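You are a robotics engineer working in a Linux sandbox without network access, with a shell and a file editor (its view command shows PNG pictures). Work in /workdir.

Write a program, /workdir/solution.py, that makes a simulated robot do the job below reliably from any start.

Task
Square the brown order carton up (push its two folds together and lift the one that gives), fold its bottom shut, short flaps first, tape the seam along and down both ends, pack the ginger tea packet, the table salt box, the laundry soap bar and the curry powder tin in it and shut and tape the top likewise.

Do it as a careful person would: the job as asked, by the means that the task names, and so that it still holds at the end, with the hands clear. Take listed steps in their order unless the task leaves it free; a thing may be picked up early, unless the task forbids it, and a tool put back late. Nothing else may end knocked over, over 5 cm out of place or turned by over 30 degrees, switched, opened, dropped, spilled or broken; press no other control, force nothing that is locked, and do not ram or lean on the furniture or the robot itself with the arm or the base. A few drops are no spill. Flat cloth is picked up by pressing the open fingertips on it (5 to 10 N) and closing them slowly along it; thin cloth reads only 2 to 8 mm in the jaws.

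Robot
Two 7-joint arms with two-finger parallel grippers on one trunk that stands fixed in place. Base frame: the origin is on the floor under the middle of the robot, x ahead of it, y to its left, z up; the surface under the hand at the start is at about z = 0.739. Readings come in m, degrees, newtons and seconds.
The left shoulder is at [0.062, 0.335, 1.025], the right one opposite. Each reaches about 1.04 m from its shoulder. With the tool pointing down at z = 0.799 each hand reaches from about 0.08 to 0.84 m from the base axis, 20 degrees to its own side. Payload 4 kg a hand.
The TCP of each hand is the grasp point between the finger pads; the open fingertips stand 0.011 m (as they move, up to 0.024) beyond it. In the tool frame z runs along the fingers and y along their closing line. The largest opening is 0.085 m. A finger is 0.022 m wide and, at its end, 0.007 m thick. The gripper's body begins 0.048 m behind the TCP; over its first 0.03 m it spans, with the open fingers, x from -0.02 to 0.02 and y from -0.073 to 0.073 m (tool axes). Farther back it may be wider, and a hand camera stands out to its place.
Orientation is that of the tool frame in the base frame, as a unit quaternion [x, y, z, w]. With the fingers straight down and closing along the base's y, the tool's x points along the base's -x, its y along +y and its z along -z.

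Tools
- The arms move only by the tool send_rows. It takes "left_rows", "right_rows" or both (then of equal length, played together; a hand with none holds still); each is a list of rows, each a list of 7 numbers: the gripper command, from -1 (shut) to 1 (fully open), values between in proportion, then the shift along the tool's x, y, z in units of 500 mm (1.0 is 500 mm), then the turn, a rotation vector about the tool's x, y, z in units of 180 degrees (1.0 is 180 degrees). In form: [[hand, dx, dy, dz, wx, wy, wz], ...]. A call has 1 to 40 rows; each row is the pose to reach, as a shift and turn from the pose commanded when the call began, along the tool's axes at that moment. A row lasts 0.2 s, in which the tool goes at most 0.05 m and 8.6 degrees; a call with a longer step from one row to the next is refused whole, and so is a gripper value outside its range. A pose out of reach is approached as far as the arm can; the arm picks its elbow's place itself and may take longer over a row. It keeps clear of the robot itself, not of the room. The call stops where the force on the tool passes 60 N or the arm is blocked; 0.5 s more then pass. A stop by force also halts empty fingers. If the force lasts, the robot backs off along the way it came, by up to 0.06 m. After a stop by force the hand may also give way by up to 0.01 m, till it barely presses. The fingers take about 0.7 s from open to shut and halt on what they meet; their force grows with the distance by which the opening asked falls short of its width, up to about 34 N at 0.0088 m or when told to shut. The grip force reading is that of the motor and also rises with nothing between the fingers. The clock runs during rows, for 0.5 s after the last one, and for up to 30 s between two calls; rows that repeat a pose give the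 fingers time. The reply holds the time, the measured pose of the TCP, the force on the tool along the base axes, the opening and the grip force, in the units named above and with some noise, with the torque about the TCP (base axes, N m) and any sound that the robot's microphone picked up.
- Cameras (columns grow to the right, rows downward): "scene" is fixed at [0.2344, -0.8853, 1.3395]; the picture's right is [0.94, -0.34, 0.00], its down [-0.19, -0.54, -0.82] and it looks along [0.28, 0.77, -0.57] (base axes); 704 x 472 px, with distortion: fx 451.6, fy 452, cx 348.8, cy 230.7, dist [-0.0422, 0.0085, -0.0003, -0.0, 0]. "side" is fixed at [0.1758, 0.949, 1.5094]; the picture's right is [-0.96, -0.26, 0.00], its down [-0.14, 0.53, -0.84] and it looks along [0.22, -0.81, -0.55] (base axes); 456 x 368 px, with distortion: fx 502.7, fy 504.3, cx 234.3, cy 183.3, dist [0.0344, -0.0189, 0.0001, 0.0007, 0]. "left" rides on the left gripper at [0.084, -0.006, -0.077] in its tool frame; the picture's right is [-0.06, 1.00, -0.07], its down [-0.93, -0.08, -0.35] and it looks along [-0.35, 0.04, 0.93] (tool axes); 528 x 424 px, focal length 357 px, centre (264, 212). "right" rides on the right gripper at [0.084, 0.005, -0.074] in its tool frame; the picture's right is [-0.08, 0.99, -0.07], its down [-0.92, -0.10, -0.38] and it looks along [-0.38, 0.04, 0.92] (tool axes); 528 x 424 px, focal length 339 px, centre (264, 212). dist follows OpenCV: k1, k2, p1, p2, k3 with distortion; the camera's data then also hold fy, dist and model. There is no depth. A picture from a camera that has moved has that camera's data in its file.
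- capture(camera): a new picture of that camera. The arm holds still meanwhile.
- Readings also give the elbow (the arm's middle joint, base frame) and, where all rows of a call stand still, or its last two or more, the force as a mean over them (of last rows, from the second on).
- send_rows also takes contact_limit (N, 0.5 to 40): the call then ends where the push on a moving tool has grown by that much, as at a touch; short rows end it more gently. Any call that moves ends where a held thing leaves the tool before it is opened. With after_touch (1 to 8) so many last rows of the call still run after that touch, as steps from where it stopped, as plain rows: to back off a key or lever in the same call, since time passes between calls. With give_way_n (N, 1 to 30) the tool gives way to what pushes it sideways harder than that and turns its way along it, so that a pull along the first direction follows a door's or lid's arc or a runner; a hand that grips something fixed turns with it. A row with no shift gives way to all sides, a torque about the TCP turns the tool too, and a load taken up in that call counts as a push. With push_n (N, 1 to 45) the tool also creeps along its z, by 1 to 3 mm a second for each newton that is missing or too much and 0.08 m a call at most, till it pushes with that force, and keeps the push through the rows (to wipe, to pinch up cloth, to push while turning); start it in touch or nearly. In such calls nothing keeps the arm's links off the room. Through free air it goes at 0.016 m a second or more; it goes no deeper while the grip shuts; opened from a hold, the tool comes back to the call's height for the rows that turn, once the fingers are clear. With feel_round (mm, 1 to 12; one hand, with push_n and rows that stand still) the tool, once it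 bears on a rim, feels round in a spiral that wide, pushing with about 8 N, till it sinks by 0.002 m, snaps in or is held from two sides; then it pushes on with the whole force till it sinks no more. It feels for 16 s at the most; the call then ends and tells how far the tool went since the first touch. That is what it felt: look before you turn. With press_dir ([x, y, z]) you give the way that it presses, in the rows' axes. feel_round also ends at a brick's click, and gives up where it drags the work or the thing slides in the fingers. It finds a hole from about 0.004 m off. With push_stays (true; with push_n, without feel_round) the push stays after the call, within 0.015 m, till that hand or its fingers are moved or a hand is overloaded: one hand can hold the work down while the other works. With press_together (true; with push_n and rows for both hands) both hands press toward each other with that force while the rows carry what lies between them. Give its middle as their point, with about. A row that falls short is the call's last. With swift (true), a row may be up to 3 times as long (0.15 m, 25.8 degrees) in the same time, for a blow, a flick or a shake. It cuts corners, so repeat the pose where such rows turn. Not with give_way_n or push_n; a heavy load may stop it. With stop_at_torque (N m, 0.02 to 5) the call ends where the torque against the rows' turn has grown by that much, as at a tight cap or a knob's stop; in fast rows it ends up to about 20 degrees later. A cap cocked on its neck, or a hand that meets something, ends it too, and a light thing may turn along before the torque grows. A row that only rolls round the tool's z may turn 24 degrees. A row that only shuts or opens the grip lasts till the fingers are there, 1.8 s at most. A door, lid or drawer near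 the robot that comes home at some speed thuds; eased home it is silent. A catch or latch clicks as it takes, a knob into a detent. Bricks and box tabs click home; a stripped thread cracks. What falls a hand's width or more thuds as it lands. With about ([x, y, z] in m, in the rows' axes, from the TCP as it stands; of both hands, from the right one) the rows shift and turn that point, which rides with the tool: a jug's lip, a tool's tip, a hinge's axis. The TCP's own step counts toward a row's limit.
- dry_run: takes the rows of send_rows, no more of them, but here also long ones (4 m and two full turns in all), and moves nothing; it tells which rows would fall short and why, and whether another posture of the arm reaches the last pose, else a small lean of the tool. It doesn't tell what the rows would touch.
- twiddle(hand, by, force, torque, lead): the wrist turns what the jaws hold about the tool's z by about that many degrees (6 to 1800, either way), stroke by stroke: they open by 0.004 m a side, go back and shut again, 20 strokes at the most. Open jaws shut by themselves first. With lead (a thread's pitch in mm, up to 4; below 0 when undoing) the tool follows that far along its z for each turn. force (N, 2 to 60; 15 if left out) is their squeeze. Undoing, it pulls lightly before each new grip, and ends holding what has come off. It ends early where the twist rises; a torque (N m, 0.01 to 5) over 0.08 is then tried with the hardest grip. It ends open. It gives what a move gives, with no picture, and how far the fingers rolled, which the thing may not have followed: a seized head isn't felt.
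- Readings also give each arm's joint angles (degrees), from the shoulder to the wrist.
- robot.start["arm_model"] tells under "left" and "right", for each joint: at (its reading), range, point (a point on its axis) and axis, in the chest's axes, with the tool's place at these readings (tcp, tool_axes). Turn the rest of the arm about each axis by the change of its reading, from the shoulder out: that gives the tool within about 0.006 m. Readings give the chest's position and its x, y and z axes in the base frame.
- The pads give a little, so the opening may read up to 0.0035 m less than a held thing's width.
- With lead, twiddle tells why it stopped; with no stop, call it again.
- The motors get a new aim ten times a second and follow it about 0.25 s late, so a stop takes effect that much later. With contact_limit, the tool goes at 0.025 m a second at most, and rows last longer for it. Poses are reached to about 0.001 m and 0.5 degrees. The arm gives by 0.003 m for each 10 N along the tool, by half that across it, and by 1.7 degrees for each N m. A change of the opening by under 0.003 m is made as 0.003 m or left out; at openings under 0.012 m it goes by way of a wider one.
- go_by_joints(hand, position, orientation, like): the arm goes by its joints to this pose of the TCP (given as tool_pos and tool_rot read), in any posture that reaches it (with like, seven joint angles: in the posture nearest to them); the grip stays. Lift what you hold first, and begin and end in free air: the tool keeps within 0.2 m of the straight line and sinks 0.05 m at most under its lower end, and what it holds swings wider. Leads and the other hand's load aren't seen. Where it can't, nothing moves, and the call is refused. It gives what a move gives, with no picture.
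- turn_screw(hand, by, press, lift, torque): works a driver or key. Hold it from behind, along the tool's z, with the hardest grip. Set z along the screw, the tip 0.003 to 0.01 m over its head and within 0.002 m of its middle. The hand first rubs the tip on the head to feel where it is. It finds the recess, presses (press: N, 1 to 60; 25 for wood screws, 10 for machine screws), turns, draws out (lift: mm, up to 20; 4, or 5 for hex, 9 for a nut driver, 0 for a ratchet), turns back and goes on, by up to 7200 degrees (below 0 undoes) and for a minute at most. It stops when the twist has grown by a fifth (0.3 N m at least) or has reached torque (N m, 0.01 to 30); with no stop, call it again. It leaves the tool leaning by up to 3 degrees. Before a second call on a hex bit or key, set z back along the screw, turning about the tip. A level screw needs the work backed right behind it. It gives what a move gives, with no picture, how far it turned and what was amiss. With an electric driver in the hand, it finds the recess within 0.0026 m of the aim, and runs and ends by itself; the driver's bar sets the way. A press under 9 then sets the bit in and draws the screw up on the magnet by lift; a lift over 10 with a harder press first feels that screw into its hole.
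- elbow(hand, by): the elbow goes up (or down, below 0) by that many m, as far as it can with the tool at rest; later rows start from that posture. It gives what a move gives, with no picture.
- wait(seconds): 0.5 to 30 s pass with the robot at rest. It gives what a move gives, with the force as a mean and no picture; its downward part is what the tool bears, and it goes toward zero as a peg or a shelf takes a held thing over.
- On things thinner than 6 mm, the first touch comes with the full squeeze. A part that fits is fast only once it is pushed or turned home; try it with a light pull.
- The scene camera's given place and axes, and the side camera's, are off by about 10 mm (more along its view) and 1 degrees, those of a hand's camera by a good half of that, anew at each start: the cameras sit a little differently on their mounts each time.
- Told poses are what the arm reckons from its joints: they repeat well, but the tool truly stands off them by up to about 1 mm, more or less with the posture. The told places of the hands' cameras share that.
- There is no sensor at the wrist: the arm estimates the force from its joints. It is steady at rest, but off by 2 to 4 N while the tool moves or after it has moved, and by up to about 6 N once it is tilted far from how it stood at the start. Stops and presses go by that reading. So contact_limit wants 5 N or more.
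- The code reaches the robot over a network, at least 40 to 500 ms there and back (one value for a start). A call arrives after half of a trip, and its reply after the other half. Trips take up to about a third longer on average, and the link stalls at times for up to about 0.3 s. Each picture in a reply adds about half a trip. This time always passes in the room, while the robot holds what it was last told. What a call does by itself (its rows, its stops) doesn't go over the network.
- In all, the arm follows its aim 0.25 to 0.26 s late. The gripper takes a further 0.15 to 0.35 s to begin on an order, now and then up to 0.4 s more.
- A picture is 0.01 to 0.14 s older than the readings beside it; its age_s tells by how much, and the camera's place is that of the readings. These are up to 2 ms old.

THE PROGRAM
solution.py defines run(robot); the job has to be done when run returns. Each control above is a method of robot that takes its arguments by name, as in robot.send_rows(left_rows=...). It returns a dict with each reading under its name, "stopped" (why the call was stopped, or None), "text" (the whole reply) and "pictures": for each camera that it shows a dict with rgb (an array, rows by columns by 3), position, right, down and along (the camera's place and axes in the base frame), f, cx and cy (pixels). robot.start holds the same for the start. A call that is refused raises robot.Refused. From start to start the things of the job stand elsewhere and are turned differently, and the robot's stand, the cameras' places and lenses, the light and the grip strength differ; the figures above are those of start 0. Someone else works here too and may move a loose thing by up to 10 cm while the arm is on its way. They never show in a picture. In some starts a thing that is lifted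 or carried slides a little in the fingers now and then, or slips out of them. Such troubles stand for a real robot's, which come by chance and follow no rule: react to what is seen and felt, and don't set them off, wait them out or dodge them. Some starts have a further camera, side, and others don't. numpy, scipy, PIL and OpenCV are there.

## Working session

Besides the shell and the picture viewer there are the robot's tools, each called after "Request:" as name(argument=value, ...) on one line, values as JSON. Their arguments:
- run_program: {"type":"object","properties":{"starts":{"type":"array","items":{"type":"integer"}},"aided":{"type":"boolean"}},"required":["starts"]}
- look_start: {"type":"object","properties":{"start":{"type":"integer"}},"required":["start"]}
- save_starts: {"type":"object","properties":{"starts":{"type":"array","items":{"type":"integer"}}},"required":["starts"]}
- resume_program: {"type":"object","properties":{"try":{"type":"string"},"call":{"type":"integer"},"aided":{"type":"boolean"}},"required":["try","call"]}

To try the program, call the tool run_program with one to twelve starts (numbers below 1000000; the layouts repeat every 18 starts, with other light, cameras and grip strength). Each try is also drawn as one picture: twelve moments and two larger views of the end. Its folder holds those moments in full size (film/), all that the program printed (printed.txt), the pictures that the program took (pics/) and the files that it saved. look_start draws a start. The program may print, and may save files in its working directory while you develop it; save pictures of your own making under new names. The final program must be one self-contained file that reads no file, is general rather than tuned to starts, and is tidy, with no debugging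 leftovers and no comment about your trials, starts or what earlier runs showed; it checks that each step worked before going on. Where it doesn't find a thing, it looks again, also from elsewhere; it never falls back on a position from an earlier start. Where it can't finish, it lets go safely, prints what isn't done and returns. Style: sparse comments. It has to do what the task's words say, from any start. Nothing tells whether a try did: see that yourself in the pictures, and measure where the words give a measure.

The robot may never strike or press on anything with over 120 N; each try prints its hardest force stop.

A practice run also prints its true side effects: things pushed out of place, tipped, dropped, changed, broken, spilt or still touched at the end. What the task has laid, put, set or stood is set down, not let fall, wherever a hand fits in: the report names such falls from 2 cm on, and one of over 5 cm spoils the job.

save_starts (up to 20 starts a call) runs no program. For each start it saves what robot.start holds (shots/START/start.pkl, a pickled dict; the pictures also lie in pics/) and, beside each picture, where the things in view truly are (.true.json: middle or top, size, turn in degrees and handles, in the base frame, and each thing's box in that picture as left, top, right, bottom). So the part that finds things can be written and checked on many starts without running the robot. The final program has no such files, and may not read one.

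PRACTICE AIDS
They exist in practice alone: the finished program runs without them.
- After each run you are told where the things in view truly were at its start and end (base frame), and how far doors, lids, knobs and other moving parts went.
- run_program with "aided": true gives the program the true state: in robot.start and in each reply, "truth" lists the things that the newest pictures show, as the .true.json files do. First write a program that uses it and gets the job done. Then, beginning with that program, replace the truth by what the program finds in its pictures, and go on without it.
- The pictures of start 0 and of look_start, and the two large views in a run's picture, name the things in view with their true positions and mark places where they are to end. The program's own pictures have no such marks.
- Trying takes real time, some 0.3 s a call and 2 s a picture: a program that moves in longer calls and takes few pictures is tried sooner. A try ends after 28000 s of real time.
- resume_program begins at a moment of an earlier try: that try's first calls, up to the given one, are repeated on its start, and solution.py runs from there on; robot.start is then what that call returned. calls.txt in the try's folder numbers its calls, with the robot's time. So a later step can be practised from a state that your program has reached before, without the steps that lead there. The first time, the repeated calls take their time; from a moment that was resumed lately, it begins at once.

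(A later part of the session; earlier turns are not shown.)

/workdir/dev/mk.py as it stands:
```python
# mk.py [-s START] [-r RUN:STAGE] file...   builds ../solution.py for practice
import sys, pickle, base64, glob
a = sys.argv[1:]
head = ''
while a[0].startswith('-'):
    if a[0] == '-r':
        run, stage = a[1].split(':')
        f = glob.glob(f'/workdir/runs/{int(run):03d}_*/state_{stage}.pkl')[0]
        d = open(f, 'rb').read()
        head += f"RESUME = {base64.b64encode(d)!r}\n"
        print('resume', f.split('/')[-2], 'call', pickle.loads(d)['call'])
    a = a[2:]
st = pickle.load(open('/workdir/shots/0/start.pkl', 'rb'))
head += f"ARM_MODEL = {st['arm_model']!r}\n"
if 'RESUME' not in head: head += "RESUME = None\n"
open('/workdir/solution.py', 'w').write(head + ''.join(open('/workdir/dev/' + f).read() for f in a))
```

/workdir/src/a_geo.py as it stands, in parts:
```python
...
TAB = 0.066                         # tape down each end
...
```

```bash
cd /workdir && cat src/d_job.py; cat dev/hook.py; cat mk.py; cat dev/x2.py; cat p.sh sc.sh dev/ed.py
```

```text
class Job:
    def __init__(self, robot):
        self.bot = Bot(robot)
        self.eyes = Eyes(self.bot)
        self.things = self.bot.things
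        self.station = self.seam = None
        self.stacks = {1: [], -1: []}

    def steps(self):
        return [('find the things', self.survey),
                ('make room for the carton', self.make_room),
                ('square the carton up', self.square),
                ('turn it bottom up', self.upend),
                ('line it up for the tape', self.line_up),
                ('fold the bottom shut', self.shut),
                ('tape the bottom', self.tape),
                ('turn it upright', self.turn_over),
                ('spread the top flaps', self.spread),
                ('pack the goods', self.pack),
                ('fold the top shut', self.shut),
                ('tape the top', self.tape)]

    def survey(self):
        bot, eyes = self.bot, self.eyes
        for h in HANDS:
            eyes.park(h)
        eyes.survey([eyes.shoot(h) for h in HANDS])
        self.feel_table()
        share, shots = eyes.calibrate()
        eyes.survey([eyes.shoot(h) for h in HANDS])

    def feel_table(self):
        bot = self.bot
        spots, lack = self.spots(0.05, 0.12, 0.08)
        lack += sum(np.maximum(0, 0.06 - self.things[name].distance(spots)) for name in (CARTON, *GOODS))
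        spot = spots[(np.linalg.norm(spots - self.things[CARTON].centre, axis=1)
                      + np.abs(spots[:, 0] - 0.48) + 50 * lack).argmin()]

        def motion(h, facing):
            R = frame(-Z, swung(X, Y, facing))
            return [[{h: touching(R, np.r_[spot[:2], bot.table + height], Z)} for height in (0.1, 0.016, -0.022)]]

        (above, near, below), = bot.best(motion, HANDS, range(-90, 91, 45), jaw=SHUT, skip=())
        h, = above
        bot.travel([above, near], SHUT)
        bot.move(near, hold=2)
        if not bot.attempt(below, pace=0.002, contact_limit=7):
            raise Trouble('the table is not where it was seen')
        rise = bot.pose(h)[0][2] - tip_length(0) - bot.table
        bot.table += rise
        for thing in self.things.values():
            thing.centre = thing.centre + Z * rise
        bot.move(above)
        bot.settle(h, above[h])
        self.eyes.park(h)

    def spots(self, edge, leaflet, gun):
        """Places on the table, and how much each lacks of that room to its edges, the leaflet and the tape gun."""
        grid = np.array([(x, y, self.bot.table + 0.02)
                         for x in np.arange(0.3, 0.75, 0.01) for y in np.arange(-0.4, 0.5, 0.01)])
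        return grid, (np.maximum(0, edge - self.eyes.to_edge(grid))
                      + np.maximum(0, leaflet - self.things[LEAFLET].distance(grid))
                      + np.maximum(0, gun - self.things[GUN].distance(grid)))

    def make_room(self):
        bot = self.bot
        spots, lack = self.spots(0.145, 0.21, 0.18)
        crowd = sum(self.things[name].distance(spots) < ELBOW_ROOM for name in GOODS)
        off = np.linalg.norm(spots[:, :2] - HANDY, axis=1) / 0.1
        self.station = spots[(off ** 3 + crowd + (lack / 0.005) ** 2).argmin()]
        tops = [np.r_[self.station[:2], bot.table + height] for height in (0.105, 0.18)]
        gun = self.things[GUN]

        def strain(choice):
            seam, slope = choice
            grasp = gun_grasp(slope)[0]
            return (sum(bot.rate(sum(self.taping(top, seam, grasp, 25), []), SHUT, (CARTON, *GOODS)) for top in tops)
                    + bot.rate({'right': carried(grasp, 0, gun.centre, gun.R)}, SHUT, (GUN, CARTON)))

        seams = [swung(X, Y, deg) for deg in range(170, 226, 5)]
        self.seam, self.slope = min(itertools.product(seams, (100, 90, 80, 70)), key=strain)
        self.cost = strain((self.seam, self.slope))

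    def square(self, higher=0.0):
        """The folds give only where the fingers' edges meet them at the height of the crease. Card springs back,
        so the corner is taken well past square."""
        bot, flat = self.bot, self.eyes.find(CARTON)
        left, _, back = flat.R.T
        middle = np.r_[flat.centre[:2], bot.table]
        half, wall = HALF_LENGTH - SKIN, 2 * (HALF_WIDTH - SKIN)

        def at(tilt, camera, corner, squeeze=0.0, press=0.005, away=0.0):
            up = swung(Z, -back, tilt * min(1, (corner - 2) / 40))
            foot = middle + left * np.interp(corner, [30, 90], [wall / 2, 0])
            R = frame(-swung(up, left, np.interp(corner, [30, 95], [6, 35])), left)
            prop = foot + left * (half + 2 * SKIN * cos_sin(corner)[1] - squeeze + away) + Z * (0.0016 + away)
            edge = foot - left * (half - squeeze) + Z * (SKIN + higher) + swung(-left, Z, corner) * (wall - press)
            S = frame(-swung(up, -left, np.interp(corner, [30, 90], [10, 4])), back * camera)
            return {'left': touching(R, prop, left, Z),
                    'right': (edge - S @ [0, -np.sign(S[:, 1] @ left) * OPEN / 2, tip_length(OPEN)], S)}

        def motion(*style):
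            ready = at(*style, 2, -0.008, 0)
            return ([raised(ready, 0.08)], [ready], [at(*style, 2, 0.005, 0)],
                    [at(*style, 30, squeeze, 0) for squeeze in np.arange(0.006, 0.035, 0.004)],
                    [at(*style, corner) for corner in range(45, 101, 5)], [at(*style, 100, away=0.15)],
                    [at(*style, corner, away=0.15) for corner in range(104, 134, 4)],
                    [at(*style, corner, 0, 0.002, 0.15) for corner in range(124, 75, -8)] + [at(*style, 74, 0, -0.06, 0.15)])

        jaw = {'left': 0, 'right': OPEN}
        phases = above, ready, touch, pushes, lift, leave, crease, ease = bot.best(motion, (0, -12, 12, 24), (1, -1), jaw=jaw)
        bot.travel(sum(phases, []), jaw)
        bot.move(ready, pace=0.015)
        bot.move(touch, pace=0.003, hold=1)
        for push in pushes:
            bot.move(push, pace=0.01, hold=2)
            lag = sum((bot.pose(h)[0] - pushes[0][h][0]) @ swung(left, -Z, 12) * bot.arm[h].side for h in HANDS)
            print('lag', lag)
            if lag < 0.015 or bot.force('left') @ left > 38:
                break
        bot.move(lift, pace=0.01)
        bot.move(leave)
        bot.move(crease, pace=0.012, hold=14)
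        bot.move(ease)
        self.things[CARTON] = flat.but(centre=middle + Z * (HALF_WIDTH + SKIN) - left * 0.016, corner=78)

    def tumble(self, axis, facing, rolls):
        """Clamps the carton between both hands and gives it a quarter turn about one of its level axes."""
        bot, carton = self.bot, self.eyes.find(CARTON)
        side = carton.R[:, axis] * np.sign(carton.R[1, axis])
        ahead = np.cross(side, Z)
        half = (HALF_LENGTH, HALF_WIDTH)[axis] + SKIN
        yaw = turn(Z, wrap(facing - heading(side)))
        after = carton.but(R=yaw @ turn(side, 90) @ carton.R, corner=90)
        corners = after.panels().reshape(-1, 3)

        def place(roll, lift):
            R = yaw @ turn(side, roll)
            return np.r_[self.station[:2], bot.table + lift - (corners @ (R @ carton.R)[2]).min()], R

        def motion(h, roll, slope):
            n, up = side * bot.arm[h].side, swung(Z, ahead, roll)

            def clamp(apart, to=carton.centre, R=np.eye(3)):
                pose = touching(frame(-swung(n, up, slope), -up), carton.centre + n * (half + apart), n, gap=OPEN)
                return {h: carried(pose, carton.centre, to, R)}

            return ([raised(clamp(0.04), 0.06), clamp(0.03)], [clamp(-CLAMP)],
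                    [raised(clamp(-CLAMP), 0.025)] + [clamp(-CLAMP, *place(r, 0.025)) for r in range(0, 91, 10)],
                    [clamp(apart, *place(90, 0.001)) for apart in (-CLAMP, 0.02)], [clamp(0.045, *place(90, 0.06))])

        phases = near, close, carry, release, leave = bot.each(motion, rolls, (15, 25, 40, 55), jaw=WIDE)
        bot.travel(sum(phases, []), WIDE)
        bot.move(near)
        bot.move(close, pace=0.005, hold=2)
        bot.move(carry, pace=0.015, deg=5)
        bot.move(release, pace=0.005)
        bot.move(leave)
        self.things[CARTON] = after.but(centre=place(90, 0)[0])

    def upend(self):
        self.tumble(0, 90, range(-70, 1, 10))

    def turn_over(self):
        self.tumble(1, 90, range(-60, 1, 10))
        self.tumble(1, heading(self.seam) - 90, range(-70, -9, 10))

    def line_up(self):
        """Pinches both short flaps and turns the carton, held square, till its seam runs the way the tape will."""
        bot, carton = self.bot, self.eyes.find(CARTON)
        end = carton.R[:, 0] * np.sign(carton.R[1, 0])
        wall = carton.R @ swung(-X, Y, carton.corner)
        skew = wrap(heading(carton.R[:, 1]) - heading(wall))
        goal = np.r_[self.station[:2], carton.centre[2]]
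        jaw = dict.fromkeys(HANDS, 0.035)

        yaw = wrap(heading(self.seam) - heading(end))

        def motion(h, camera, lean):
            def at(s):
                R = turn(Z, s * (yaw + skew)) @ frame(-swung(Z, wall, lean), wall * camera)
                out = turn(Z, s * yaw) @ end * bot.arm[h].side
                tip = carton.centre + s * (goal - carton.centre) + out * HALF_LENGTH + Z * (SHORT_HINGE + FLAP - 0.028)
                return {h: (tip - R[:, 2] * tip_length(0), R)}

            return ([raised(at(0), 0.06), at(0)], [raised(at(s), 0.006) for s in np.linspace(0, 1, 13)] + [at(1)],
                    [raised(at(1), 0.06)])

        phases = near, carry, leave = bot.each(motion, (1, -1), range(-30, 31, 15), jaw=jaw)
        bot.travel(sum(phases, []), jaw)
        bot.move(near, pace=0.015)
        bot.grip(left=0, right=0)
        bot.move(carry, pace=0.015, deg=5)
        bot.grip(**jaw)
        bot.move(leave)
        turned = carry[-1]['left'][1] @ near[-1]['left'][1].T @ turn(Z, -skew)
        self.things[CARTON] = carton.but(centre=goal, R=turned @ carton.R, corner=90)

    def stance(self, carton):
        """The way that the tape runs along the standing carton, and the way to the robot's left across it."""
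        seam = carton.R[:, 0] * np.sign(carton.R[:, 0] @ self.seam)
        return seam, np.cross(seam, Z)

    def shut(self):
        bot, carton = self.bot, self.eyes.find(CARTON)
        seam, left = self.stance(carton)
        side = {'left': left, 'right': -left}

        def short(R, out, fold, reach, aside, **fingers):
            hinge = carton.centre + out * HALF_LENGTH + Z * SHORT_HINGE + aside
            return on_flap(R, hinge, out, fold, reach, **fingers)

        def long(R, h, fold):
            hinge = carton.centre + side[h] * HALF_WIDTH + Z * LONG_HINGE
            return on_flap(R, hinge, side[h], fold, 0.055)

        def short_motion(camera, lean, veer):
            spanning = frame(-swung(Z, -left, lean), -left * camera)
            outer = -np.sign(spanning[:, 1] @ seam)
            leaning = frame(-swung(Z, swung(seam, left, veer), 35), seam)

            def at(near, far):
                return {'left': short(leaning, seam, near, np.interp(near, [0, 55], [0.055, 0.03]), 0),
                        'right': short(spanning, -seam, far, 0.058, -left * 0.02, gap=OPEN, finger=outer)}

            folding = [at(min(96, max(fold, 1.5 * fold)), fold) for fold in [*range(-16, 90, 8), 94]]
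            gone = {**folding[-1], 'left': shifted(folding[-1]['left'], Z * 0.12 + seam * 0.09)}
            return [raised(at(-25, -25), 0.07), at(-25, -25)], folding, [gone]

        def long_motion(h, lean, camera):
            R = frame(-swung(Z, side[h], lean), side[h] * camera)
            start = shifted(long(R, h, 0), side[h] * 0.085 - Z * 0.012)
            phases = ([shifted(start, Z * 0.06), start],
                      [long(R, h, fold) for fold in range(0, 91, 10)] + [shifted(long(R, h, 90), -Z * HOLD_DOWN)])
            return [[{**bot.aim, h: pose} for pose in phase] for phase in phases]

        jaw = {'left': 0, 'right': OPEN}
        phases = near, folding, gone = bot.best(short_motion, (1, -1), (0, 8), (0, 25), jaw=jaw)
        bot.travel(sum(phases, []), jaw)
        bot.move(near)
        bot.move(folding, pace=0.012, hold=2)
        bot.insist(folding[-1], hold=8)
        bot.move(only('left', gone))
        bot.insist({'right': folding[-1]['right']})

        for h in HANDS:
            near, folding = (only(h, phase) for phase in bot.best(long_motion, [h], (25, 35, 45), (1, -1), jaw={h: 0}))
            bot.travel(near + folding, SHUT)
            bot.move(near)
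            bot.move(folding, pace=0.012, hold=8)
            if h == 'left':
                bot.move({'right': shifted(bot.aim['right'], Z * 0.11)}, pace=0.015)

        top = carton.centre + Z * (LONG_HINGE + SKIN)
        hold = self.taping(top, seam, gun_grasp(90)[0], 25)[0][0]['left']
        bot.move([{'left': shifted(bot.aim['left'], Z * 0.005)}, {'left': shifted(hold, Z * (HOLD_DOWN + 0.001))},
                  {'left': hold}], pace=0.006, deg=4, hold=2)
        bot.move({'right': shifted(bot.aim['right'], Z * 0.08 - left * 0.05)}, pace=0.015)
        end = int(carton.R[2, 2] > 0)
        self.things[CARTON] = carton.but(folds=[(90, 90) if k == end else f for k, f in enumerate(carton.folds)])

    def taping(self, top, seam, grasp, lean):
        """The left hand holds the flaps down; the right one rolls the gun up one end, along, and down the other."""
        left = np.cross(seam, Z)
        R = frame(-swung(Z, left, lean), left)
        edge = left * -0.011 * cos_sin(lean)[0] - Z * HOLD_DOWN
        on_seam = touching(R, top + seam * 0.05 + left * 0.004 + edge, Z)
        beside = touching(R, top + seam * 0.02 + left * 0.064 + edge, Z)
        end = HALF_LENGTH + SKIN
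        wall, lid = ROLLER_RADIUS - WALL_PRESS, ROLLER_RADIUS - TOP_PRESS

        def at(hold, s, z, tilt):
            nose = -swung(Z, seam, tilt)
            G = frame(-left, nose)
            return {'left': hold, 'right': carried(grasp, ROLLER, top + seam * s + Z * z, G)}

        def corner(hold, sign, tilt, degs):
            return [at(hold, sign * (end + lid * cos_sin(d)[0]), lid * cos_sin(d)[1], tilt) for d in degs]

        pause = -0.07, lid, 8
        return ([at(on_seam, -end - 0.04, 0.04, 5), at(on_seam, -end - 0.035, -TAB, 5)],
                [at(on_seam, -end - wall, -TAB, 5)],
                [at(on_seam, -end - wall, -0.008, 5)] + corner(on_seam, -1, 5, (0, 30, 60, 90)) + [at(on_seam, *pause)],
                [at(pose, *pause) for pose in (shifted(on_seam, Z * 0.02), shifted(beside, Z * 0.02), beside)],
                corner(beside, 1, 50, (90, 60, 30, 0)), [at(beside, end + wall, z, 50) for z in (-0.008, -TAB)],
                [at(beside, end + wall, -TAB, t) for t in (42, 37, 32)],
                [at(beside, end + 0.04, -TAB, 30), at(beside, end + 0.05, 0.04, 30)])

    def tape(self):
        bot, carton = self.bot, self.eyes.find(CARTON, ['right'])
        seam, left = self.stance(carton)
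        gun = self.eyes.find(GUN, ['right'])
        grasp, spheres = gun_grasp(self.slope)
        take = {'right': carried(grasp, 0, gun.centre, gun.R)}
        phases = self.taping(carton.centre + Z * (LONG_HINGE + SKIN), seam, grasp, 25)
        bot.travel([raised(take, 0.08), take], {'right': 0.05})
        bot.move(take, pace=0.015)
        bot.grip(right=0)
        bot.move(raised(take, 0.08), pace=0.015, hold=2)
        bot.load['right'], bot.heard = spheres, ''
        near, stick, start, swap, along, down, cut, leave = phases
        bot.travel(only('right', sum(phases, [])), skip=(GUN,))
        bot.move(only('right', near), pace=0.02, hold=2)
        bot.move(only('right', stick), pace=0.005, hold=3)
        bot.move(only('right', start), pace=0.008, deg=3, hold=2)
        bot.move(swap, pace=0.015, hold=2)
        bot.move(along, pace=0.008, deg=3, hold=2)
        bot.move(down, pace=0.006, deg=3, hold=2)
        for step in cut:
            if 'snap' not in bot.heard:
                bot.move(step, deg=3, hold=2)
        bot.move(leave, pace=0.015)
        bot.move({'left': shifted(bot.aim['left'], Z * 0.08 + left * 0.05)}, pace=0.015)
        bot.travel([raised(take, 0.06), take], skip=(GUN,))
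        bot.move(take, pace=0.008, hold=2)
        bot.grip(right=0.05)
        bot.load['right'] = []
        bot.move(raised(take, 0.1))

    def spread(self):
        """Bends the long top flaps outward, so that a hand with its camera fits in."""
        bot, carton = self.bot, self.eyes.find(CARTON)
        seam, left = self.stance(carton)

        def motion(lean):
            def at(fold):
                return {h: on_flap(frame(-swung(Z, out, lean), out), carton.centre + out * HALF_WIDTH + Z * LONG_HINGE,
                                   -out, fold, 0.06) for h, out in zip(HANDS, (left, -left))}

            return ([raised(at(-12), 0.06), at(-12)], [at(fold) for fold in range(0, 81, 10)],
                    [at(fold) for fold in range(70, 19, -10)] + [raised(at(20), 0.06)])

        phases = near, bend, leave = bot.best(motion, (20, 30), jaw=SHUT)
        bot.travel(sum(phases, []), SHUT)
        bot.move(near)
        bot.move(bend, pace=0.012, hold=12)
        bot.move(leave)
        self.things[CARTON] = carton.but(folds=(carton.folds[0], (0, -45)))

    def transfer(self, name, foot, headings, lift, skip=()):
        bot, good = self.bot, self.eyes.find(name, ['left'])
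        width = 2 * good.half[1]
        goal = foot + Z * good.half[2]
        jaw = dict.fromkeys(HANDS, width + 0.016)

        def motion(h, twist, lean, facing):
            camera = turn(Z, twist) @ good.R[:, 0]
            R = frame(-swung(Z, -camera, lean), camera)
            take = {h: (good.centre + Z * (good.half[2] - 0.021) - R[:, 2] * tip_length(width), R)}
            put = {h: carried(take[h], good.centre, goal, turn(Z, facing - heading(camera)))}
            return [raised(take, 0.07), take], [raised(put, lift), put]

        twists = range(0, 360, 30 if name == TIN else 180)
        taking, putting = bot.best(motion, HANDS, twists, (0, 5, 10), headings, jaw=jaw, skip=(name, *skip))
        h, = taking[0]
        self.eyes.park(other(h))
        bot.travel(taking, jaw)
        bot.move(taking, pace=0.012)
        bot.grip(**{h: width - 0.003})
        bot.move(taking[0], pace=0.015, hold=2)
        bot.load[h] = [(x, 0, 0.02, 0.032) for x in (-0.03, 0, 0.03)]
        bot.travel(putting, skip=(name,))
        bot.move(raised(putting[1], 0.01), pace=0.015)
        bot.move(putting[1], pace=0.004, hold=2)
        bot.grip(**{h: width + 0.007})
        bot.load[h] = []
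        bot.move(putting[0], pace=0.015)
        self.things[name] = Box(goal, putting[1][h][1] @ taking[1][h][1].T @ good.R, 2 * good.half)

    def pack(self):
        for k, name in enumerate(GOODS):
            carton = self.things[CARTON] if k else self.eyes.find(CARTON)
            seam, left = self.stance(carton)
            end = (1, -1, -1, 1)[k]
            height = 0.008 + sum(self.stacks[end])
            foot = np.r_[(carton.centre + seam * end * 0.039)[:2], self.bot.table + height]
            self.transfer(name, foot, (heading(left), heading(-left)), 0.21 - height, (CARTON,))
            self.stacks[end].append(2 * self.things.pop(name).half[2])


def run(robot):
    job = Job(robot)
    for name, step in job.steps():
        step()


import pickle, base64, sys, traceback, time
np.set_printoptions(precision=3, suppress=True, linewidth=200)


def truth(rep):
    t = rep.get('truth')
    if t is None:
        return {}
    if isinstance(t, dict):
        t = t.get('things', t)
    if isinstance(t, dict):
        out = {}
        for v in t.values():
            for a in (v['things'] if isinstance(v, dict) else v):
                out[a['name']] = a
        return out
    return {a['name']: a for a in t}


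def carton_truth(T):
    k = 'brown order carton '
    if any(k + n + ' wall' not in T for n in ('right', 'back', 'left')):
        print('   no carton truth', [n[len(k):] for n in T if n.startswith(k)])
        return None
    FR, BR, BL = (np.array(T[k + n + ' wall']['pivot']) for n in ('right', 'back', 'left'))
    R = frame(-unit(T[k + 'back wall']['axis']), BL - BR)
    c = (np.array(T[k + 'right wall']['centre']) + T[k + 'left wall']['centre']) / 2
    return Carton(c, R, T[k + 'right wall']['now'])


def brief(T):
    s = ''
    for n, t in T.items():
        if n.startswith('brown') and 'now' in t:
            short = ''.join(w[0] for w in n.split()[3:])
            s += f"{short}:{t['now']:.0f} " * (abs(t['now']) > 2.5 and short not in ('bw', 'lw'))
    if CARTON in T: s += f"{T[CARTON]['centre']} y{T[CARTON]['yaw']} t{T[CARTON]['tilt']}"
    return s


BOT = []


class Spy:
    def __init__(self, robot, calls=0):
        self.robot, self.calls, self.start, self.Refused = robot, calls, robot.start, robot.Refused

    def __getattr__(self, name):
        def call(**k):
            r = getattr(self.robot, name)(**k)
            self.calls += 1
            st = traceback.extract_stack()[:-1]
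            f = [f for f in st if f.name in Job.__dict__][-1:] or st[-1:]
            where = f"{f[0].name}:{SOURCE[f[0].lineno - 1].strip()[:34]}"
            if any(f.name == 'travel' for f in st): where = f[0].name + ':travel'
            if name == 'capture':
                T = self.T = truth(r)
                pickle.dump((k['camera'], T, r.get('pictures', {}).get(k['camera'])), open(f'shot_{self.calls:03d}.pkl', 'wb')) if k['camera'] in HANDS else 0
                if k['camera'] not in HANDS: print(self.calls, 'shot', brief(T))
            else:
                s = ''
                for h in HANDS:
                    if h + '_rows' in k or k.get('hand') == h:
                        F = r.get(h + '_mean force') or r[h + '_wrist_force']
                        s += f" |{h[0]} F{np.round(F).astype(int)} gap{r[h + '_finger_gap'] * 1000:.0f} g{r[h + '_grip_force']:.0f}"
                        if BOT and h + '_rows' in k and 'travel' not in where:
                            p0, R0 = BOT[0].aim[h]
                            d = (np.array(r[h + '_tool_pos']) - p0 - R0 @ np.array(k[h + '_rows'][-1][1:4]) * 0.5) * 1000
                            if np.abs(d).max() > 1.4: s += f' d{np.round(d).astype(int)}'
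                        if 'travel' in where or r['stopped']: s += f" q{np.round(r[h + '_joint angles']).astype(int)}"
                print(self.calls, f"{r['t']:.0f}s", where, name * (name != 'send_rows'), s, r['stopped'] or '', r.get('heard') or '')
                if WATCH and f[0].name in WATCH and name == 'send_rows' and 'travel' not in where and 'find' not in where:
                    self.capture(camera=WATCH[0])
            return r
        return call


class Keep(pickle.Pickler):
    def persistent_id(self, o):
        if isinstance(o, Spy): return 'robot'
        if isinstance(o, type) and globals().get(o.__name__) is o: return o.__name__


def run(robot):
    import io
    spy = Spy(robot)
    first = 0
    if RESUME:
        u = pickle.Unpickler(io.BytesIO(base64.b64decode(RESUME)))
        u.persistent_load = lambda k: spy if k == 'robot' else globals()[k]
        spy.calls, first, job = u.load()
    else:
        job = Job(spy)
    BOT.append(job.bot)
    for i, (name, step) in list(enumerate(job.steps()))[first:LAST + 1] + [(LAST + 1, ('end', lambda: 0))]:
        with open(f'state_{i}_{spy.calls}.pkl', 'wb') as f:
            Keep(f).dump((spy.calls, i, job))
        print('=====', i, name, 'call', spy.calls, 'cpu', round(time.process_time()))
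        try:
            step()
        except Exception:
            print(traceback.format_exc()[-900:])
            break
    spy.capture(camera='scene')


_best = Bot.best
def best(self, motion, *options, jaw=None, skip=(CARTON,)):
    r = sorted((round(self.rate(sum(motion(*c), []), jaw, skip)), i, c) for i, c in enumerate(itertools.product(*options)))
    print('   best', motion.__qualname__.split('.')[1], motion.__name__, [(a, tuple(round(float(x)) if not isinstance(x, str) else x for x in c)) for a, _, c in r[:3]])
    return motion(*r[0][2])
Bot.best = best

_attempt = Bot.attempt
def attempt(self, steps, **k):
    if k.get('pace') == 0.048:
        fr = sys._getframe(1).f_locals
        c = min(w[0] for w in fr['ways'])
        if c > 900: print('   !! way cost', fr['h'], round(c))
    return _attempt(self, steps, **k)
Bot.attempt = attempt

_room = Job.make_room
def make_room(self):
    _room(self)
    print('   station', self.station, round(heading(self.seam)) % 360, self.slope, round(self.cost), 'flat', self.things[CARTON].centre, 'goods', [round(float(self.things[n].distance(self.station)), 2) for n in GOODS])
Job.make_room = make_room


def versus(name, thing, T):
    if name not in T: return f'{name[:10]} at {thing.centre} y{heading(thing.R[:, 0]):.0f}'
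    t = T[name]
    c = thing.centre
    if name == CARTON: c = c - thing.R @ swung(-X, Y, thing.corner) * HALF_WIDTH
    s = f"{name[:10]} err {((c - t['centre']) * 1000).round(1)} dy{wrap(heading(thing.R[:, 0]) - t['yaw'], 90):.1f}"
    if name == CARTON: s += f' corner {thing.corner:.1f} folds {np.round(thing.folds).ravel()} | {brief(T)}'
    return s

if 'Shot' in globals():
    _find, _survey, _fit, _seek = Eyes.find, Eyes.survey, Eyes.fit, Eyes.seek
    LOG = []
    def find(self, name, *a, **k):
        LOG.clear()
        old = self.things[name]
        try:
            return _find(self, name, *a, **k)
        finally:
            t = self.things[name]
            print('   find', versus(name, t, self.bot.robot.T), 'moved', ((t.centre - old.centre) * 1000).round()[:2], round(angle(t.R, old.R)), LOG)
    def survey(self, shots):
        LOG.clear()
        _survey(self, shots)
        print('   table', round(self.bot.table, 4), self.bot.robot.T.get(TIN, {}).get('foot_top_z'), LOG, *[versus(n, t, self.bot.robot.T) + ';' for n, t in self.things.items() if n != 'trunk'])
    def fit(self, name, thing, shots, **k):
        r = _fit(self, name, thing, shots, **k)
        LOG.append(f'f{r[0]:.2f}')
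        if k: print('   calibrated', round(r[0], 2), *[(f[:3] * 1000).round(1).tolist() + np.degrees(f[3:]).round(2).tolist() for f in self.fix.values()], versus(name, r[1], self.bot.robot.T)[:50])
        return r
    def seek(self, *a, **k):
        r = _seek(self, *a, **k)
        LOG.append(f's{r[0]:.2f}')
        return r
    Eyes.find, Eyes.survey, Eyes.fit, Eyes.seek = find, survey, fit, seek
#!/usr/bin/env python3
# mk.py [-r RUN[:START]:STAGE] [-l LAST] [-w cam,stage,...] [-v] [-f] [extra files]   (-v real vision, -f final)
import sys, base64, glob
a = sys.argv[1:]
resume, last, watch, eyes, final, out = None, 99, [], 'src/c_eyes.py', False, 'solution.py'
while a and a[0].startswith('-'):
    k = a.pop(0)
    if k == '-r':
        run, stage = a.pop(0).split(':')
        f = glob.glob(f'/workdir/runs/{int(run):03d}_*/**/state_{stage}_*.pkl', recursive=True)[0]
        resume = base64.b64encode(open(f, 'rb').read())
        print('resume', f)
    if k == '-l': last = int(a.pop(0))
    if k == '-w': watch = a.pop(0).split(',')
    if k == '-s': eyes = 'dev/stub.py'
    if k == '-f': final, eyes = True, 'src/c_eyes.py'
    if k == '-o': out = a.pop(0)
s = ''.join(open('/workdir/' + f).read() for f in ['src/a_geo.py', 'src/b_bot.py', eyes, 'src/d_job.py'])
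if not final:
    src = s.split('\n')
    s += f'\nRESUME = {resume!r}\nLAST = {last}\nWATCH = {watch!r}\nSOURCE = {src!r} + [""] * 999\n' + open('/workdir/dev/hook.py').read()
    s += ''.join(open('/workdir/' + f).read() for f in a)
open('/workdir/' + out, 'w').write(s)

def tape(self):
    bot = self.bot
    carton = carton_truth(truth(bot.robot.capture(camera='scene')))
    bot.robot = bot.robot.robot
    bot.last = bot.robot.start
    bot.aim['right'] = p0 = bot.pose('right'); bot.jaw['right'] = 0; bot.load['right'] = [1]
    seam, left = self.stance(carton)
    def go(out, depth):
        bot.heard = ''
        bot.move({'right': shifted(p0, seam * (0.031 - out) + Z * (0.066 - depth / 1000))}, pace=0.005, hold=1)
        return f' {depth}:{bot.heard}' if bot.heard else ''
    for d0 in (44, 48, 52, 56, 60, 66):
        go(0.03, d0)
        s = ''.join(go(0, d) for d in range(d0, 7, -4))
        s += ' off' + ''.join(go(o, 8) + '.' for o in (0.02, 0.04, 0.06, 0.08, 0.1, 0.12))
        print('up from', d0, s)
    go(0.03, 8)
    print('down', ''.join(go(0, d) for d in range(8, 75, 3)))
Job.tape = tape
#!/bin/bash
# p.sh [from-stage] : compact print of the last run(s)
n=${2:-$(ls runs | tail -1 | cut -d_ -f1)}
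for d in runs/${n}_*; do echo "## $d"; sed -n "/^===== ${1:-0} /,\$p" $d/printed.txt | grep -v ':travel .*\]  $' | sed 's/bot.move(//; s/, pace.*  |l/ |l/; s/, pace.*  |r/ |r/; s/the force on the tool changed by as much as was asked.*got/CONTACT/' | cut -c1-${W:-260}; done
#!/bin/bash
# sc.sh cols width crop call... : montage of the scene/side pictures printed as "N shot" in the last run
d=runs/${D:-$(ls runs | tail -1)}; c=$1; w=$2; crop=$3; shift 3
python3 - $d $c $w $crop "$@" <<'P'
import sys,re,glob,subprocess
d,c,w,crop,*calls=sys.argv[1:]
shots=[l.split()[0] for l in open(d+'/printed.txt') if re.match(r'\d+ shot',l)]
fs=sorted(f for f in glob.glob(d+'/pics/*.png') if 'scene' in f or 'side' in f)[-len(shots):]
subprocess.run(['python3','dev/mont.py','v/a.png',c,w]+[fs[shots.index(k)]+('@'+crop if crop!='-' else '') for k in calls])
P
def sub(f, a, b, n=1):
    f = {'a': 'src/a_geo.py', 'b': 'src/b_bot.py', 'c': 'src/c_eyes.py', 'd': 'src/d_job.py', 'h': 'dev/hook.py'}.get(f, f)
    s = open('/workdir/' + f).read()
    assert s.count(a) == 1 or (n == 0 and s.count(a)), (f, s.count(a), a)
    open('/workdir/' + f, 'w').write(s.replace(a, b))
```

```bash
cd /workdir && sed -i "s/    carton = carton_truth(truth(bot.robot.capture(camera='scene')))/    carton = self.things[CARTON]/" dev/x2.py && ./mk.py -r 37:11 -l 11 dev/x2.py && W=200 ./p.sh 11 037
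```

```text
resume /workdir/runs/037_start17/state_11_338.pkl
## runs/037_start17
===== 11 tape the top call 338 cpu 8
   find brown orde err [ 1.5 -1.2 -1.1] dy-0.4 corner 88.8 folds [90. 90. 90. 90.] | rtf:90 btf:90 ftf:90 rw:88 ltf:90 rbf:90 bbf:90 fbf:90 lbf:90 [0.48, -0.148, 0.796] y-164.0 t90 moved [3. 0.] 0 ['s
   find red tape g at [ 0.645 -0.381  0.773] y-13 moved [1. 0.] 0 ['s0.86', 'f0.89']
344 760s tape:take |r F[ 0  1 -3] gap50 g0  
345 763s tape:bot.grip(right=0)   |r F[ 0  0 -1] gap22 g41  
346 766s tape:raised(take, 0.08) |r F[ 0 -1 -5] gap22 g41  
349 774s tape:only('right', near) |r F[-5  0 -3] gap22 g40  
350 776s tape:only('right', stick), pac   |r F[ 0  1 -2] gap22 g41  rip
351 781s tape:only('right', start), pac   |r F[-4  0  2] gap22 g41 d[-1  0  5]  rip, snap, rip, rip
352 784s tape:swap |l F[-5  4 26] gap0 g31 d[ 0  0 13] |r F[-3  1  2] gap22 g41 d[-1  0  5]  
353 793s tape:along |l F[-5  4 26] gap0 g30 d[ 0  0 13] |r F[-7 -1  0] gap22 g40 d[-2 -2  2]  rip, rip, rip, rip, rip, rip, rip
354 794s tape:along |l F[-5  3 26] gap0 g31 d[ 0  0 13] |r F[-8 -2 -2] gap22 g41  rip
355 798s tape:down |l F[-5  3 26] gap0 g31 d[ 1  0 13] |r F[-7 -2 -3] gap22 g41 d[-2 -1  1]  rip, snap, rip
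356 801s tape:leave |l F[-5  4 26] gap0 g31 d[ 1  0 13] |r F[-4  1 -3] gap22 g41 d[-1 -1  1]  snap
357 803s tape:{'left': shifted(bot.aim[   |l F[0 1 0] gap0 g31  
359 811s tape:take |r F[ 0 -2 -3] gap22 g40  
360 813s tape:bot.grip(right=0.05)   |r F[-1 -2  0] gap51 g0  
361 815s tape:raised(take, 0.1))   |r F[ 1 -1 -1] gap51 g0 d[ 0  1 -2]  
===== 12 end call 361 cpu 8
362 shot btf:90 rtf:90 ltf:90 ftf:90 rw:88 bbf:90 rbf:90 [0.48, -0.148, 0.796] y-164.0 t90
```

View /workdir/start0/pics/000_scene.png

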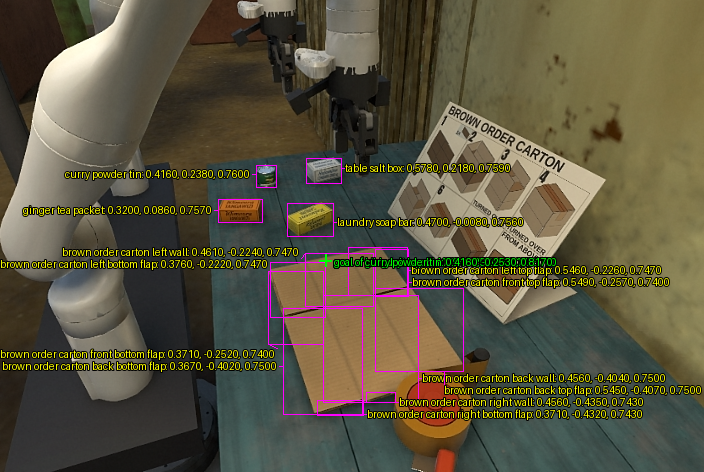

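Request:
resume_program(try="037_start17", call=349, aided=true)

```text
start 17: the program ran to its end; ended at 980 s after 142 calls; force stops 0; side effects: order carton back top is still touched; order carton front top is still touched; order tape gun is still touched; picture: runs/041_start17/film.png
truly, at the start (base frame, m): brown order carton middle [0.515, 0.007, 0.746], turned -71.0 degrees; ginger tea packet middle [0.343, 0.229, 0.762], turned 49.0 degrees; brown order carton inside top [0.473, -0.008, 0.822], turned -71.0 degrees; table salt box middle [0.285, 0.405, 0.764], turned -116.0 degrees; laundry soap bar middle [0.591, 0.37, 0.761], turned 117.0 degrees; curry powder tin middle [0.476, 0.312, 0.765], turned -131.0 degrees; brown order carton back bottom flap middle [0.48, -0.164, 0.755], turned to 0.0 degrees (shut 90.0, open 0.0); brown order carton front bottom flap middle [0.431, -0.023, 0.746], turned to 0.0 degrees (shut 90.0, open 0.0); brown order carton left bottom flap middle [0.425, 0.007, 0.752], turned to 0.0 degrees (shut 90.0, open 0.0); brown order carton back wall middle [0.564, -0.135, 0.755], turned to 178.0 degrees (shut 90.0, open 0.0); brown order carton right bottom flap middle [0.494, -0.191, 0.748], turned to -0.0 degrees (shut 90.0, open 0.0); brown order carton left wall middle [0.505, 0.035, 0.752], turned to 2.0 degrees (shut 90.0, open 0.0); brown order carton right wall middle [0.574, -0.164, 0.748], turned to 2.0 degrees (shut 90.0, open 0.0); brown order carton back top flap middle [0.648, -0.106, 0.755], turned to 0.0 degrees (shut 90.0, open 0.0); brown order carton left top flap middle [0.585, 0.063, 0.752], turned to 0.0 degrees (shut 90.0, open 0.0); brown order carton front top flap middle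 [0.599, 0.036, 0.746], turned to 0.0 degrees (shut 90.0, open 0.0)
truly, at the end (base frame, m): brown order carton middle [0.482, -0.152, 0.796], turned -164.0 degrees; brown order carton right top flap middle [0.392, -0.097, 0.843], turned to 90.0 degrees (shut 90.0, open 0.0); brown order carton back top flap middle [0.445, -0.042, 0.847], turned to 90.3 degrees (shut 90.0, open 0.0); red tape gun middle [0.604, -0.032, 0.918], turned 24.0 degrees; brown order carton front top flap middle [0.471, -0.115, 0.848], turned to 88.3 degrees (shut 90.0, open 0.0); brown order carton right wall middle [0.356, -0.108, 0.796], turned to 88.1 degrees (shut 90.0, open 0.0); brown order carton back wall middle [0.435, -0.006, 0.796], turned to 91.9 degrees (shut 90.0, open 0.0); brown order carton left top flap middle [0.525, -0.061, 0.843], turned to 90.0 degrees (shut 90.0, open 0.0); brown order carton left wall middle [0.561, -0.049, 0.796], turned to 88.1 degrees (shut 90.0, open 0.0); carton leaflet middle [0.862, 0.078, 0.877], turned -76.0 degrees
truly, parts that move: brown order carton back bottom flap turns from 90 (shut) to 0 (open) degrees: 0 at the start, 0 to 0 on the way, 0 at the end; brown order carton front bottom flap turns from 90 (shut) to 0 (open) degrees: 0 at the start, 0 to 0 on the way, 0 at the end; brown order carton left bottom flap turns from 90 (shut) to 0 (open) degrees: 0 at the start, 0 to 0 on the way, 0 at the end; brown order carton back wall turns from 90 (shut) to 0 (open) degrees: 178 at the start, 91.9 to 178 on the way, 91.9 at the end; brown order carton right bottom flap turns from 90 (shut) to 0 (open) degrees: -0 at the start, -0 to -0 on the way, -0 at the end; brown order carton left wall turns from 90 (shut) to 0 (open) degrees: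 2 at the start, 2 to 88.1 on the way, 88.1 at the end; brown order carton right wall turns from 90 (shut) to 0 (open) degrees: 2 at the start, 2 to 88.1 on the way, 88.1 at the end; brown order carton back top flap turns from 90 (shut) to 0 (open) degrees: 0 at the start, 0 to 90.3 on the way, 90.3 at the end
===== 11 tape the top call 338 cpu 0
up from 44  44:rip 36:rip 16:rip off.... 8:snap..
up from 48  48:rip 36:rip 16:rip off.... 8:snap..
up from 52  52:rip 48:snap, rip 36:rip 16:rip off.... 8:snap..
up from 56  56:rip 48:snap, rip 36:rip 16:rip off.... 8:snap..
up from 60  60:rip 48:snap, rip 36:rip 12:rip off.... 8:snap..
up from 66  66:rip 58:rip 46:snap, rip 34:rip 14:rip off.... 8:snap..
down  8:rip 17:rip 38:rip 50:snap, rip 62:rip
===== 12 end call 338 cpu 1
339 shot rtf:90 btf:90 ftf:88 rw:88 ltf:90 [0.482, -0.152, 0.796] y-164.0 t90
```

```bash
cd /workdir
cat dev/lay.py; cat dev/fake.py; cat dev/stub.py; cat dev/vis.py; cat dev/sumfake.py; W=150 ./p.sh 6 036 | grep -i 'rip\|snap'
```

```text
import json,glob,numpy as np,cv2
def things(s):
    T={}
    for f in glob.glob(f'/workdir/shots/{s}/pics/*.true.json'):
        for t in json.load(open(f))['things']: T[t['name']]=t
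    return T
if __name__=='__main__':
    ims=[]
    for s in range(18):
        T=things(s)
        im=np.full((270,390,3),255,np.uint8)
        px=lambda p:(int(165-p[1]*300),int(285-p[0]*300))
        def box(c,sx,sy,yaw,col,off=0):
            a=np.radians(yaw); ex=np.array([np.cos(a),np.sin(a)]); ey=np.array([-ex[1],ex[0]]); c=np.array(c[:2])+ex*off
            cv2.polylines(im,[np.array([px(c+ex*i*sx/2+ey*j*sy/2) for i,j in[(1,1),(1,-1),(-1,-1),(-1,1)]])],True,col,1)
        for x in np.arange(0.1,1,0.1):
            for y in np.arange(-0.7,0.6,0.1): cv2.circle(im,px((x,y)),2 if abs(y)<0.01 and abs(x-0.5)<0.01 else 0,(0,0,0),-1)
        for n,t in T.items():
            if n=='brown order carton': box(t['centre'],0.36,0.252,t['yaw'],(0,80,160),0.075)
            elif 'size' in t and 'centre' in t: box(t['centre'],*t['size'][:2],t['yaw'],(200,0,0) if 'leaflet' in n else (0,0,255) if 'tape' in n else (0,140,0))
        cv2.putText(im,str(s),(5,20),0,0.6,(0,0,0)); cv2.rectangle(im,(0,0),(389,269),(0,0,0))
        ims.append(im)
    cv2.imwrite('/workdir/v/a.png',np.vstack([np.hstack(ims[i:i+4]+[ims[0]*0]*(4-len(ims[i:i+4]))) for i in range(0,18,4)]))
    print([ (n,t) for n,t in things(17).items() if 'tape' in n or 'leaflet' in n])
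# offline kinematic stand-in: python3 dev/fake.py START...   (uses /tmp/sol.py built by mk.py -o)
import sys, pickle, os, numpy as np, json, glob, itertools
sys.path.insert(0, '/workdir/dev')
from lay import things
from scipy.spatial.transform import Rotation
S = {}
exec(compile(open('/workdir/dev/_sol.py').read(), 'solution.py', 'exec'), S)
class Fake:
    class Refused(Exception): pass
    def __init__(s, n):
        s.start = pickle.load(open(f'/workdir/shots/{n}/start.pkl', 'rb'))
        s.T = things(n)
        f = f'/workdir/dev/lay_{n}.json'
        if os.path.exists(f): s.T.update(json.load(open(f)))
        c = np.array(s.T['brown order carton']['centre'])
        s.T.setdefault('red tape gun', dict(name='red tape gun', centre=(c + [0.03, -0.43, 0.027]).tolist(), yaw=10, size=S['GUN_SIZE']))
        s.T.setdefault('carton leaflet', dict(name='carton leaflet', centre=(c + [0.35, -0.07, 0.13]).tolist(), yaw=-90, size=[0.42, 0.193, 0.265]))
        s.r = dict(s.start); s.r['stopped'] = None
        s.arm = {h: S['Arm'](h, s.start) for h in S['HANDS']}
        s.n = 0
    def capture(s, camera):
        s.n += 1
        return {'truth': list(s.T.values()) if s.n < 4 else []}
    def send_rows(s, **k):
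        r = s.r = dict(s.r)
        for h in S['HANDS']:
            if h + '_rows' in k:
                p, R = np.array(r[h + '_tool_pos']), Rotation.from_quat(r[h + '_tool_rot']).as_matrix()
                P = [(p, R)] + [(p + R @ np.array(w[1:4]) * 0.5, R @ Rotation.from_rotvec(np.array(w[4:]) * np.pi).as_matrix()) for w in k[h + '_rows']]
                cost, q, _ = s.arm[h].plan(P, np.array(r[h + '_joint angles']))
                if cost > 400: print('   !! strain', h, round(cost), q[0].round(), q[-1].round())
                r[h + '_tool_pos'], r[h + '_tool_rot'], r[h + '_joint angles'] = P[-1][0], Rotation.from_matrix(P[-1][1]).as_quat(), q[-1]
                r[h + '_finger_gap'] = (k[h + '_rows'][-1][0] + 1) * 0.0425
                n = len(P)
        r['t'] += 0.2 * n + 0.6
        return r
if __name__ == '__main__':
    os.makedirs('/tmp/fk', exist_ok=True); os.chdir('/tmp/fk')
    S['carton_truth_'] = S['carton_truth']
    def ct(T):
        if 'brown order carton' not in T: return None
        t = T['brown order carton']; u = -S['turn'](S['Z'], t['yaw'])[:, 0]
        return S['Carton'](np.array(t['centre']) - u * 0.0765 + [0, 0, 0.004], S['frame'](np.cross(u, S['Z']), u), 2)
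    S['carton_truth'] = ct
    for n in sys.argv[1:]:
        print('########', n)
        S['run'](Fake(int(n)))


class Eyes:
    def __init__(self, bot):
        self.bot, self.things = bot, bot.things
        self.mount = {}
        for h in HANDS:
            p, R = bot.pose(h)
            shot = bot.robot.start['pictures'][h]
            self.mount[h] = R.T @ (shot['position'] - p), R.T @ np.column_stack([shot[k] for k in ('right', 'down', 'along')])

    def viewpoint(self, h, target, distance, slant, veer, roll):
        away = swung(X, Y, heading(target - self.bot.arm[h].shoulder) + veer)
        along = swung(-Z, away, slant)
        place, axes = self.mount[h]
        R = turn(along, roll) @ frame(along, np.cross(away, Z)) @ axes.T
        return target - along * distance - R @ place, R

    def view(self, h, target, distance, slants=(0, 15, 30, 45), rolls=(-60, 0, 60)):
        bot = self.bot
        poses = [self.viewpoint(h, target, distance, *o) for o in itertools.product(slants, (-30, 0, 30), rolls)]
        pose = min(poses, key=lambda p: bot.rate({**bot.aim, h: p}, margin=0.06) + 0.2 * angle(p[1], bot.aim[h][1]))
        bot.travel({h: pose})
        return self.shoot(h)

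    def shoot(self, h):
        return self.bot.robot.capture(camera=h)

    def park(self, h):
        target = np.array([0.55, 0.15 if h == 'left' else -0.47, 0.74])
        pose = self.viewpoint(h, target, 0.6, 15, 0, 0)
        if np.linalg.norm(pose[0] - self.bot.aim[h][0]) > 0.01:
            self.bot.travel({h: pose})

    def to_edge(self, points):
        return (points - self.flat.centre) @ X + 0.126 + max(0.02, self.flat.centre[0] - 0.53)

    def learn(self, reply, names):
        T = truth(reply)
        for n in names:
            if n == CARTON:
                c = carton_truth(T)
                if c is not None:
                    old = self.things.get(CARTON)
                    R = c.R
                    k = np.abs(R[2]).argmax()
                    up = R[:, k] * np.sign(R[2, k])
                    R = Rotation.align_vectors([Z], [up])[0].as_matrix() @ R
                    self.things[n] = Carton(c.centre, R, c.corner, old.folds if old else c.folds)
                    if old: print('   carton off belief by', (c.centre - old.centre) * 1000, round(angle(c.R, old.R), 1), 'corner', c.corner)
            elif n in T:
                t = T[n]
                self.things[n] = Box(t['centre'], turn(Z, t['yaw']), t['size'])
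                if n == LEAFLET:
                    back = turn(Z, t['yaw'])[:, 1]
                    back = back * np.sign(back[0])
                    self.things[n] = Box(np.array(t['centre']) - back * 0.02, frame(swung(Z, back, 27), back), (0.02, 0.42, 0.3))
        return T

    def survey(self):
        T = {}
        for h in HANDS:
            self.park(h)
        for h in ('scene',) + HANDS:
            T.update(self.learn(self.shoot(h), [CARTON, GUN, LEAFLET, *GOODS]))
        self.bot.table = T[CARTON]['foot_top_z'][0]
        self.flat = self.things[CARTON]
        for h in HANDS:
            for roll in (-65, 65):
                self.learn(self.view(h, self.flat.centre, 0.42, rolls=(roll,)), [GUN, LEAFLET])
            self.park(h)

    def find(self, name, hands=HANDS):
        thing = self.things[name]
        for h in hands[-1:]:
            if len(hands) == 2:
                self.park(other(h))
            reply = self.view(h, thing.centre, {CARTON: 0.42, GUN: 0.36}.get(name, 0.24))
        self.learn(reply, [name])
        return self.things[name]
import sys, pickle, glob, os, time, subprocess
sys.path.insert(0,'/workdir/dev')
subprocess.run(['/workdir/mk.py','-o','dev/_vis.py'])
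exec(compile(open('/workdir/dev/_vis.py').read(),'/workdir/dev/_vis.py','exec'))
from lay import things
from rect import load
class R0:
    def __init__(s,n): s.start=pickle.load(open(f'/workdir/shots/{n}/start.pkl','rb')); s.T={}
def draw(shot, items):
    im=np.ascontiguousarray(shot.rgb.astype(np.uint8)[...,::-1])
    for n,t in items:
        for p in parts(n,t): cv2.polylines(im,[cv2.convexHull((shot.pixels(p)*16).astype(np.int32))],True,(0,255,0),1,cv2.LINE_AA,4)
    return im
def sheet(ims,cols,w=528):
    ims=[cv2.resize(i,(w,int(w*i.shape[0]/i.shape[1])),interpolation=cv2.INTER_AREA) for i in ims]; ims+=[ims[0]*0]*(-len(ims)%cols)
    cv2.imwrite('/workdir/v/a.png',np.vstack([np.hstack(ims[i:i+cols]) for i in range(0,len(ims),cols)]))
def labels(shot):
    im=np.zeros(shot.rgb.shape,np.uint8)
    for n,c in (('table',(90,60,0)),(CARTON,(60,110,160)),(TEA,(0,120,255)),(SOAP,(0,255,255)),(SALT,(255,255,255)),(GUN,(0,0,255)),(TIN,(0,255,0))):
        if n in shot.masks: im[shot.masks[n]]=c
    return im
import sys,re
for l in sys.stdin:
    if l.startswith('####'): print('\n'+l.split()[1], end=' ')
    elif 'station' in l: print(l.strip()[8:], end='\n    ')
    elif 'best' in l:
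        m=re.search(r"best (\w+) (\w+) \[\((\d+), (\(.*?\))",l)
        if int(m[3])>150 : print(m[1][:2]+':'+m[3]+m[4].replace(' ','').replace("'left'",'L').replace("'right'",'R'), end=' ')
    elif 'strain' in l: print('!S'+l.split()[2][0]+l.split()[3], end=' ')
    elif 'way cost' in l: print('!W'+l.split()[3][0]+l.split()[4], end=' ')
    elif 'Error' in l or 'Trouble' in l: print(l)
119 275s tape:bot.grip(right=0)   |r F[ 0  0 -1] gap22 g40  
128 292s tape:only('right', start), pac   |r F[-3 -2  5] gap22 g41 d[0 0 5]  rip, rip, rip
132 305s tape:along |l F[ 0  1 18] gap0 g31 d[ 1 -1 12] |r F[-6 -1 -3] gap22 g40  rip, rip, rip, rip, rip, rip
134 306s tape:along |l F[ 0  1 17] gap0 g31 d[ 1 -1 12] |r F[-7 -2 -3] gap22 g41  rip
136 310s tape:down |l F[ 1  1 17] gap0 g31 d[ 2 -1 12] |r F[-8 -3 -3] gap22 g41  rip
138 312s tape:c |l F[ 1  0 17] gap0 g31 d[ 2 -1 12] |r F[-9 -2 -3] gap22 g40  snap
154 334s tape:bot.grip(right=0.05)   |r F[-1 -1 -3] gap51 g0  
```

```bash
cd /workdir && python3 dev/lay.py | cut -c1-600; ls dev/*.json 2>/dev/null; ls shots/5 shots/5/pics
```

```text
[]
shots/5:
pics
start.pkl

shots/5/pics:
000_left.json
000_left.png
000_left.true.json
000_right.json
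000_right.png
000_right.true.json
000_scene.json
000_scene.png
000_scene.true.json
000_side.json
000_side.png
000_side.true.json
```

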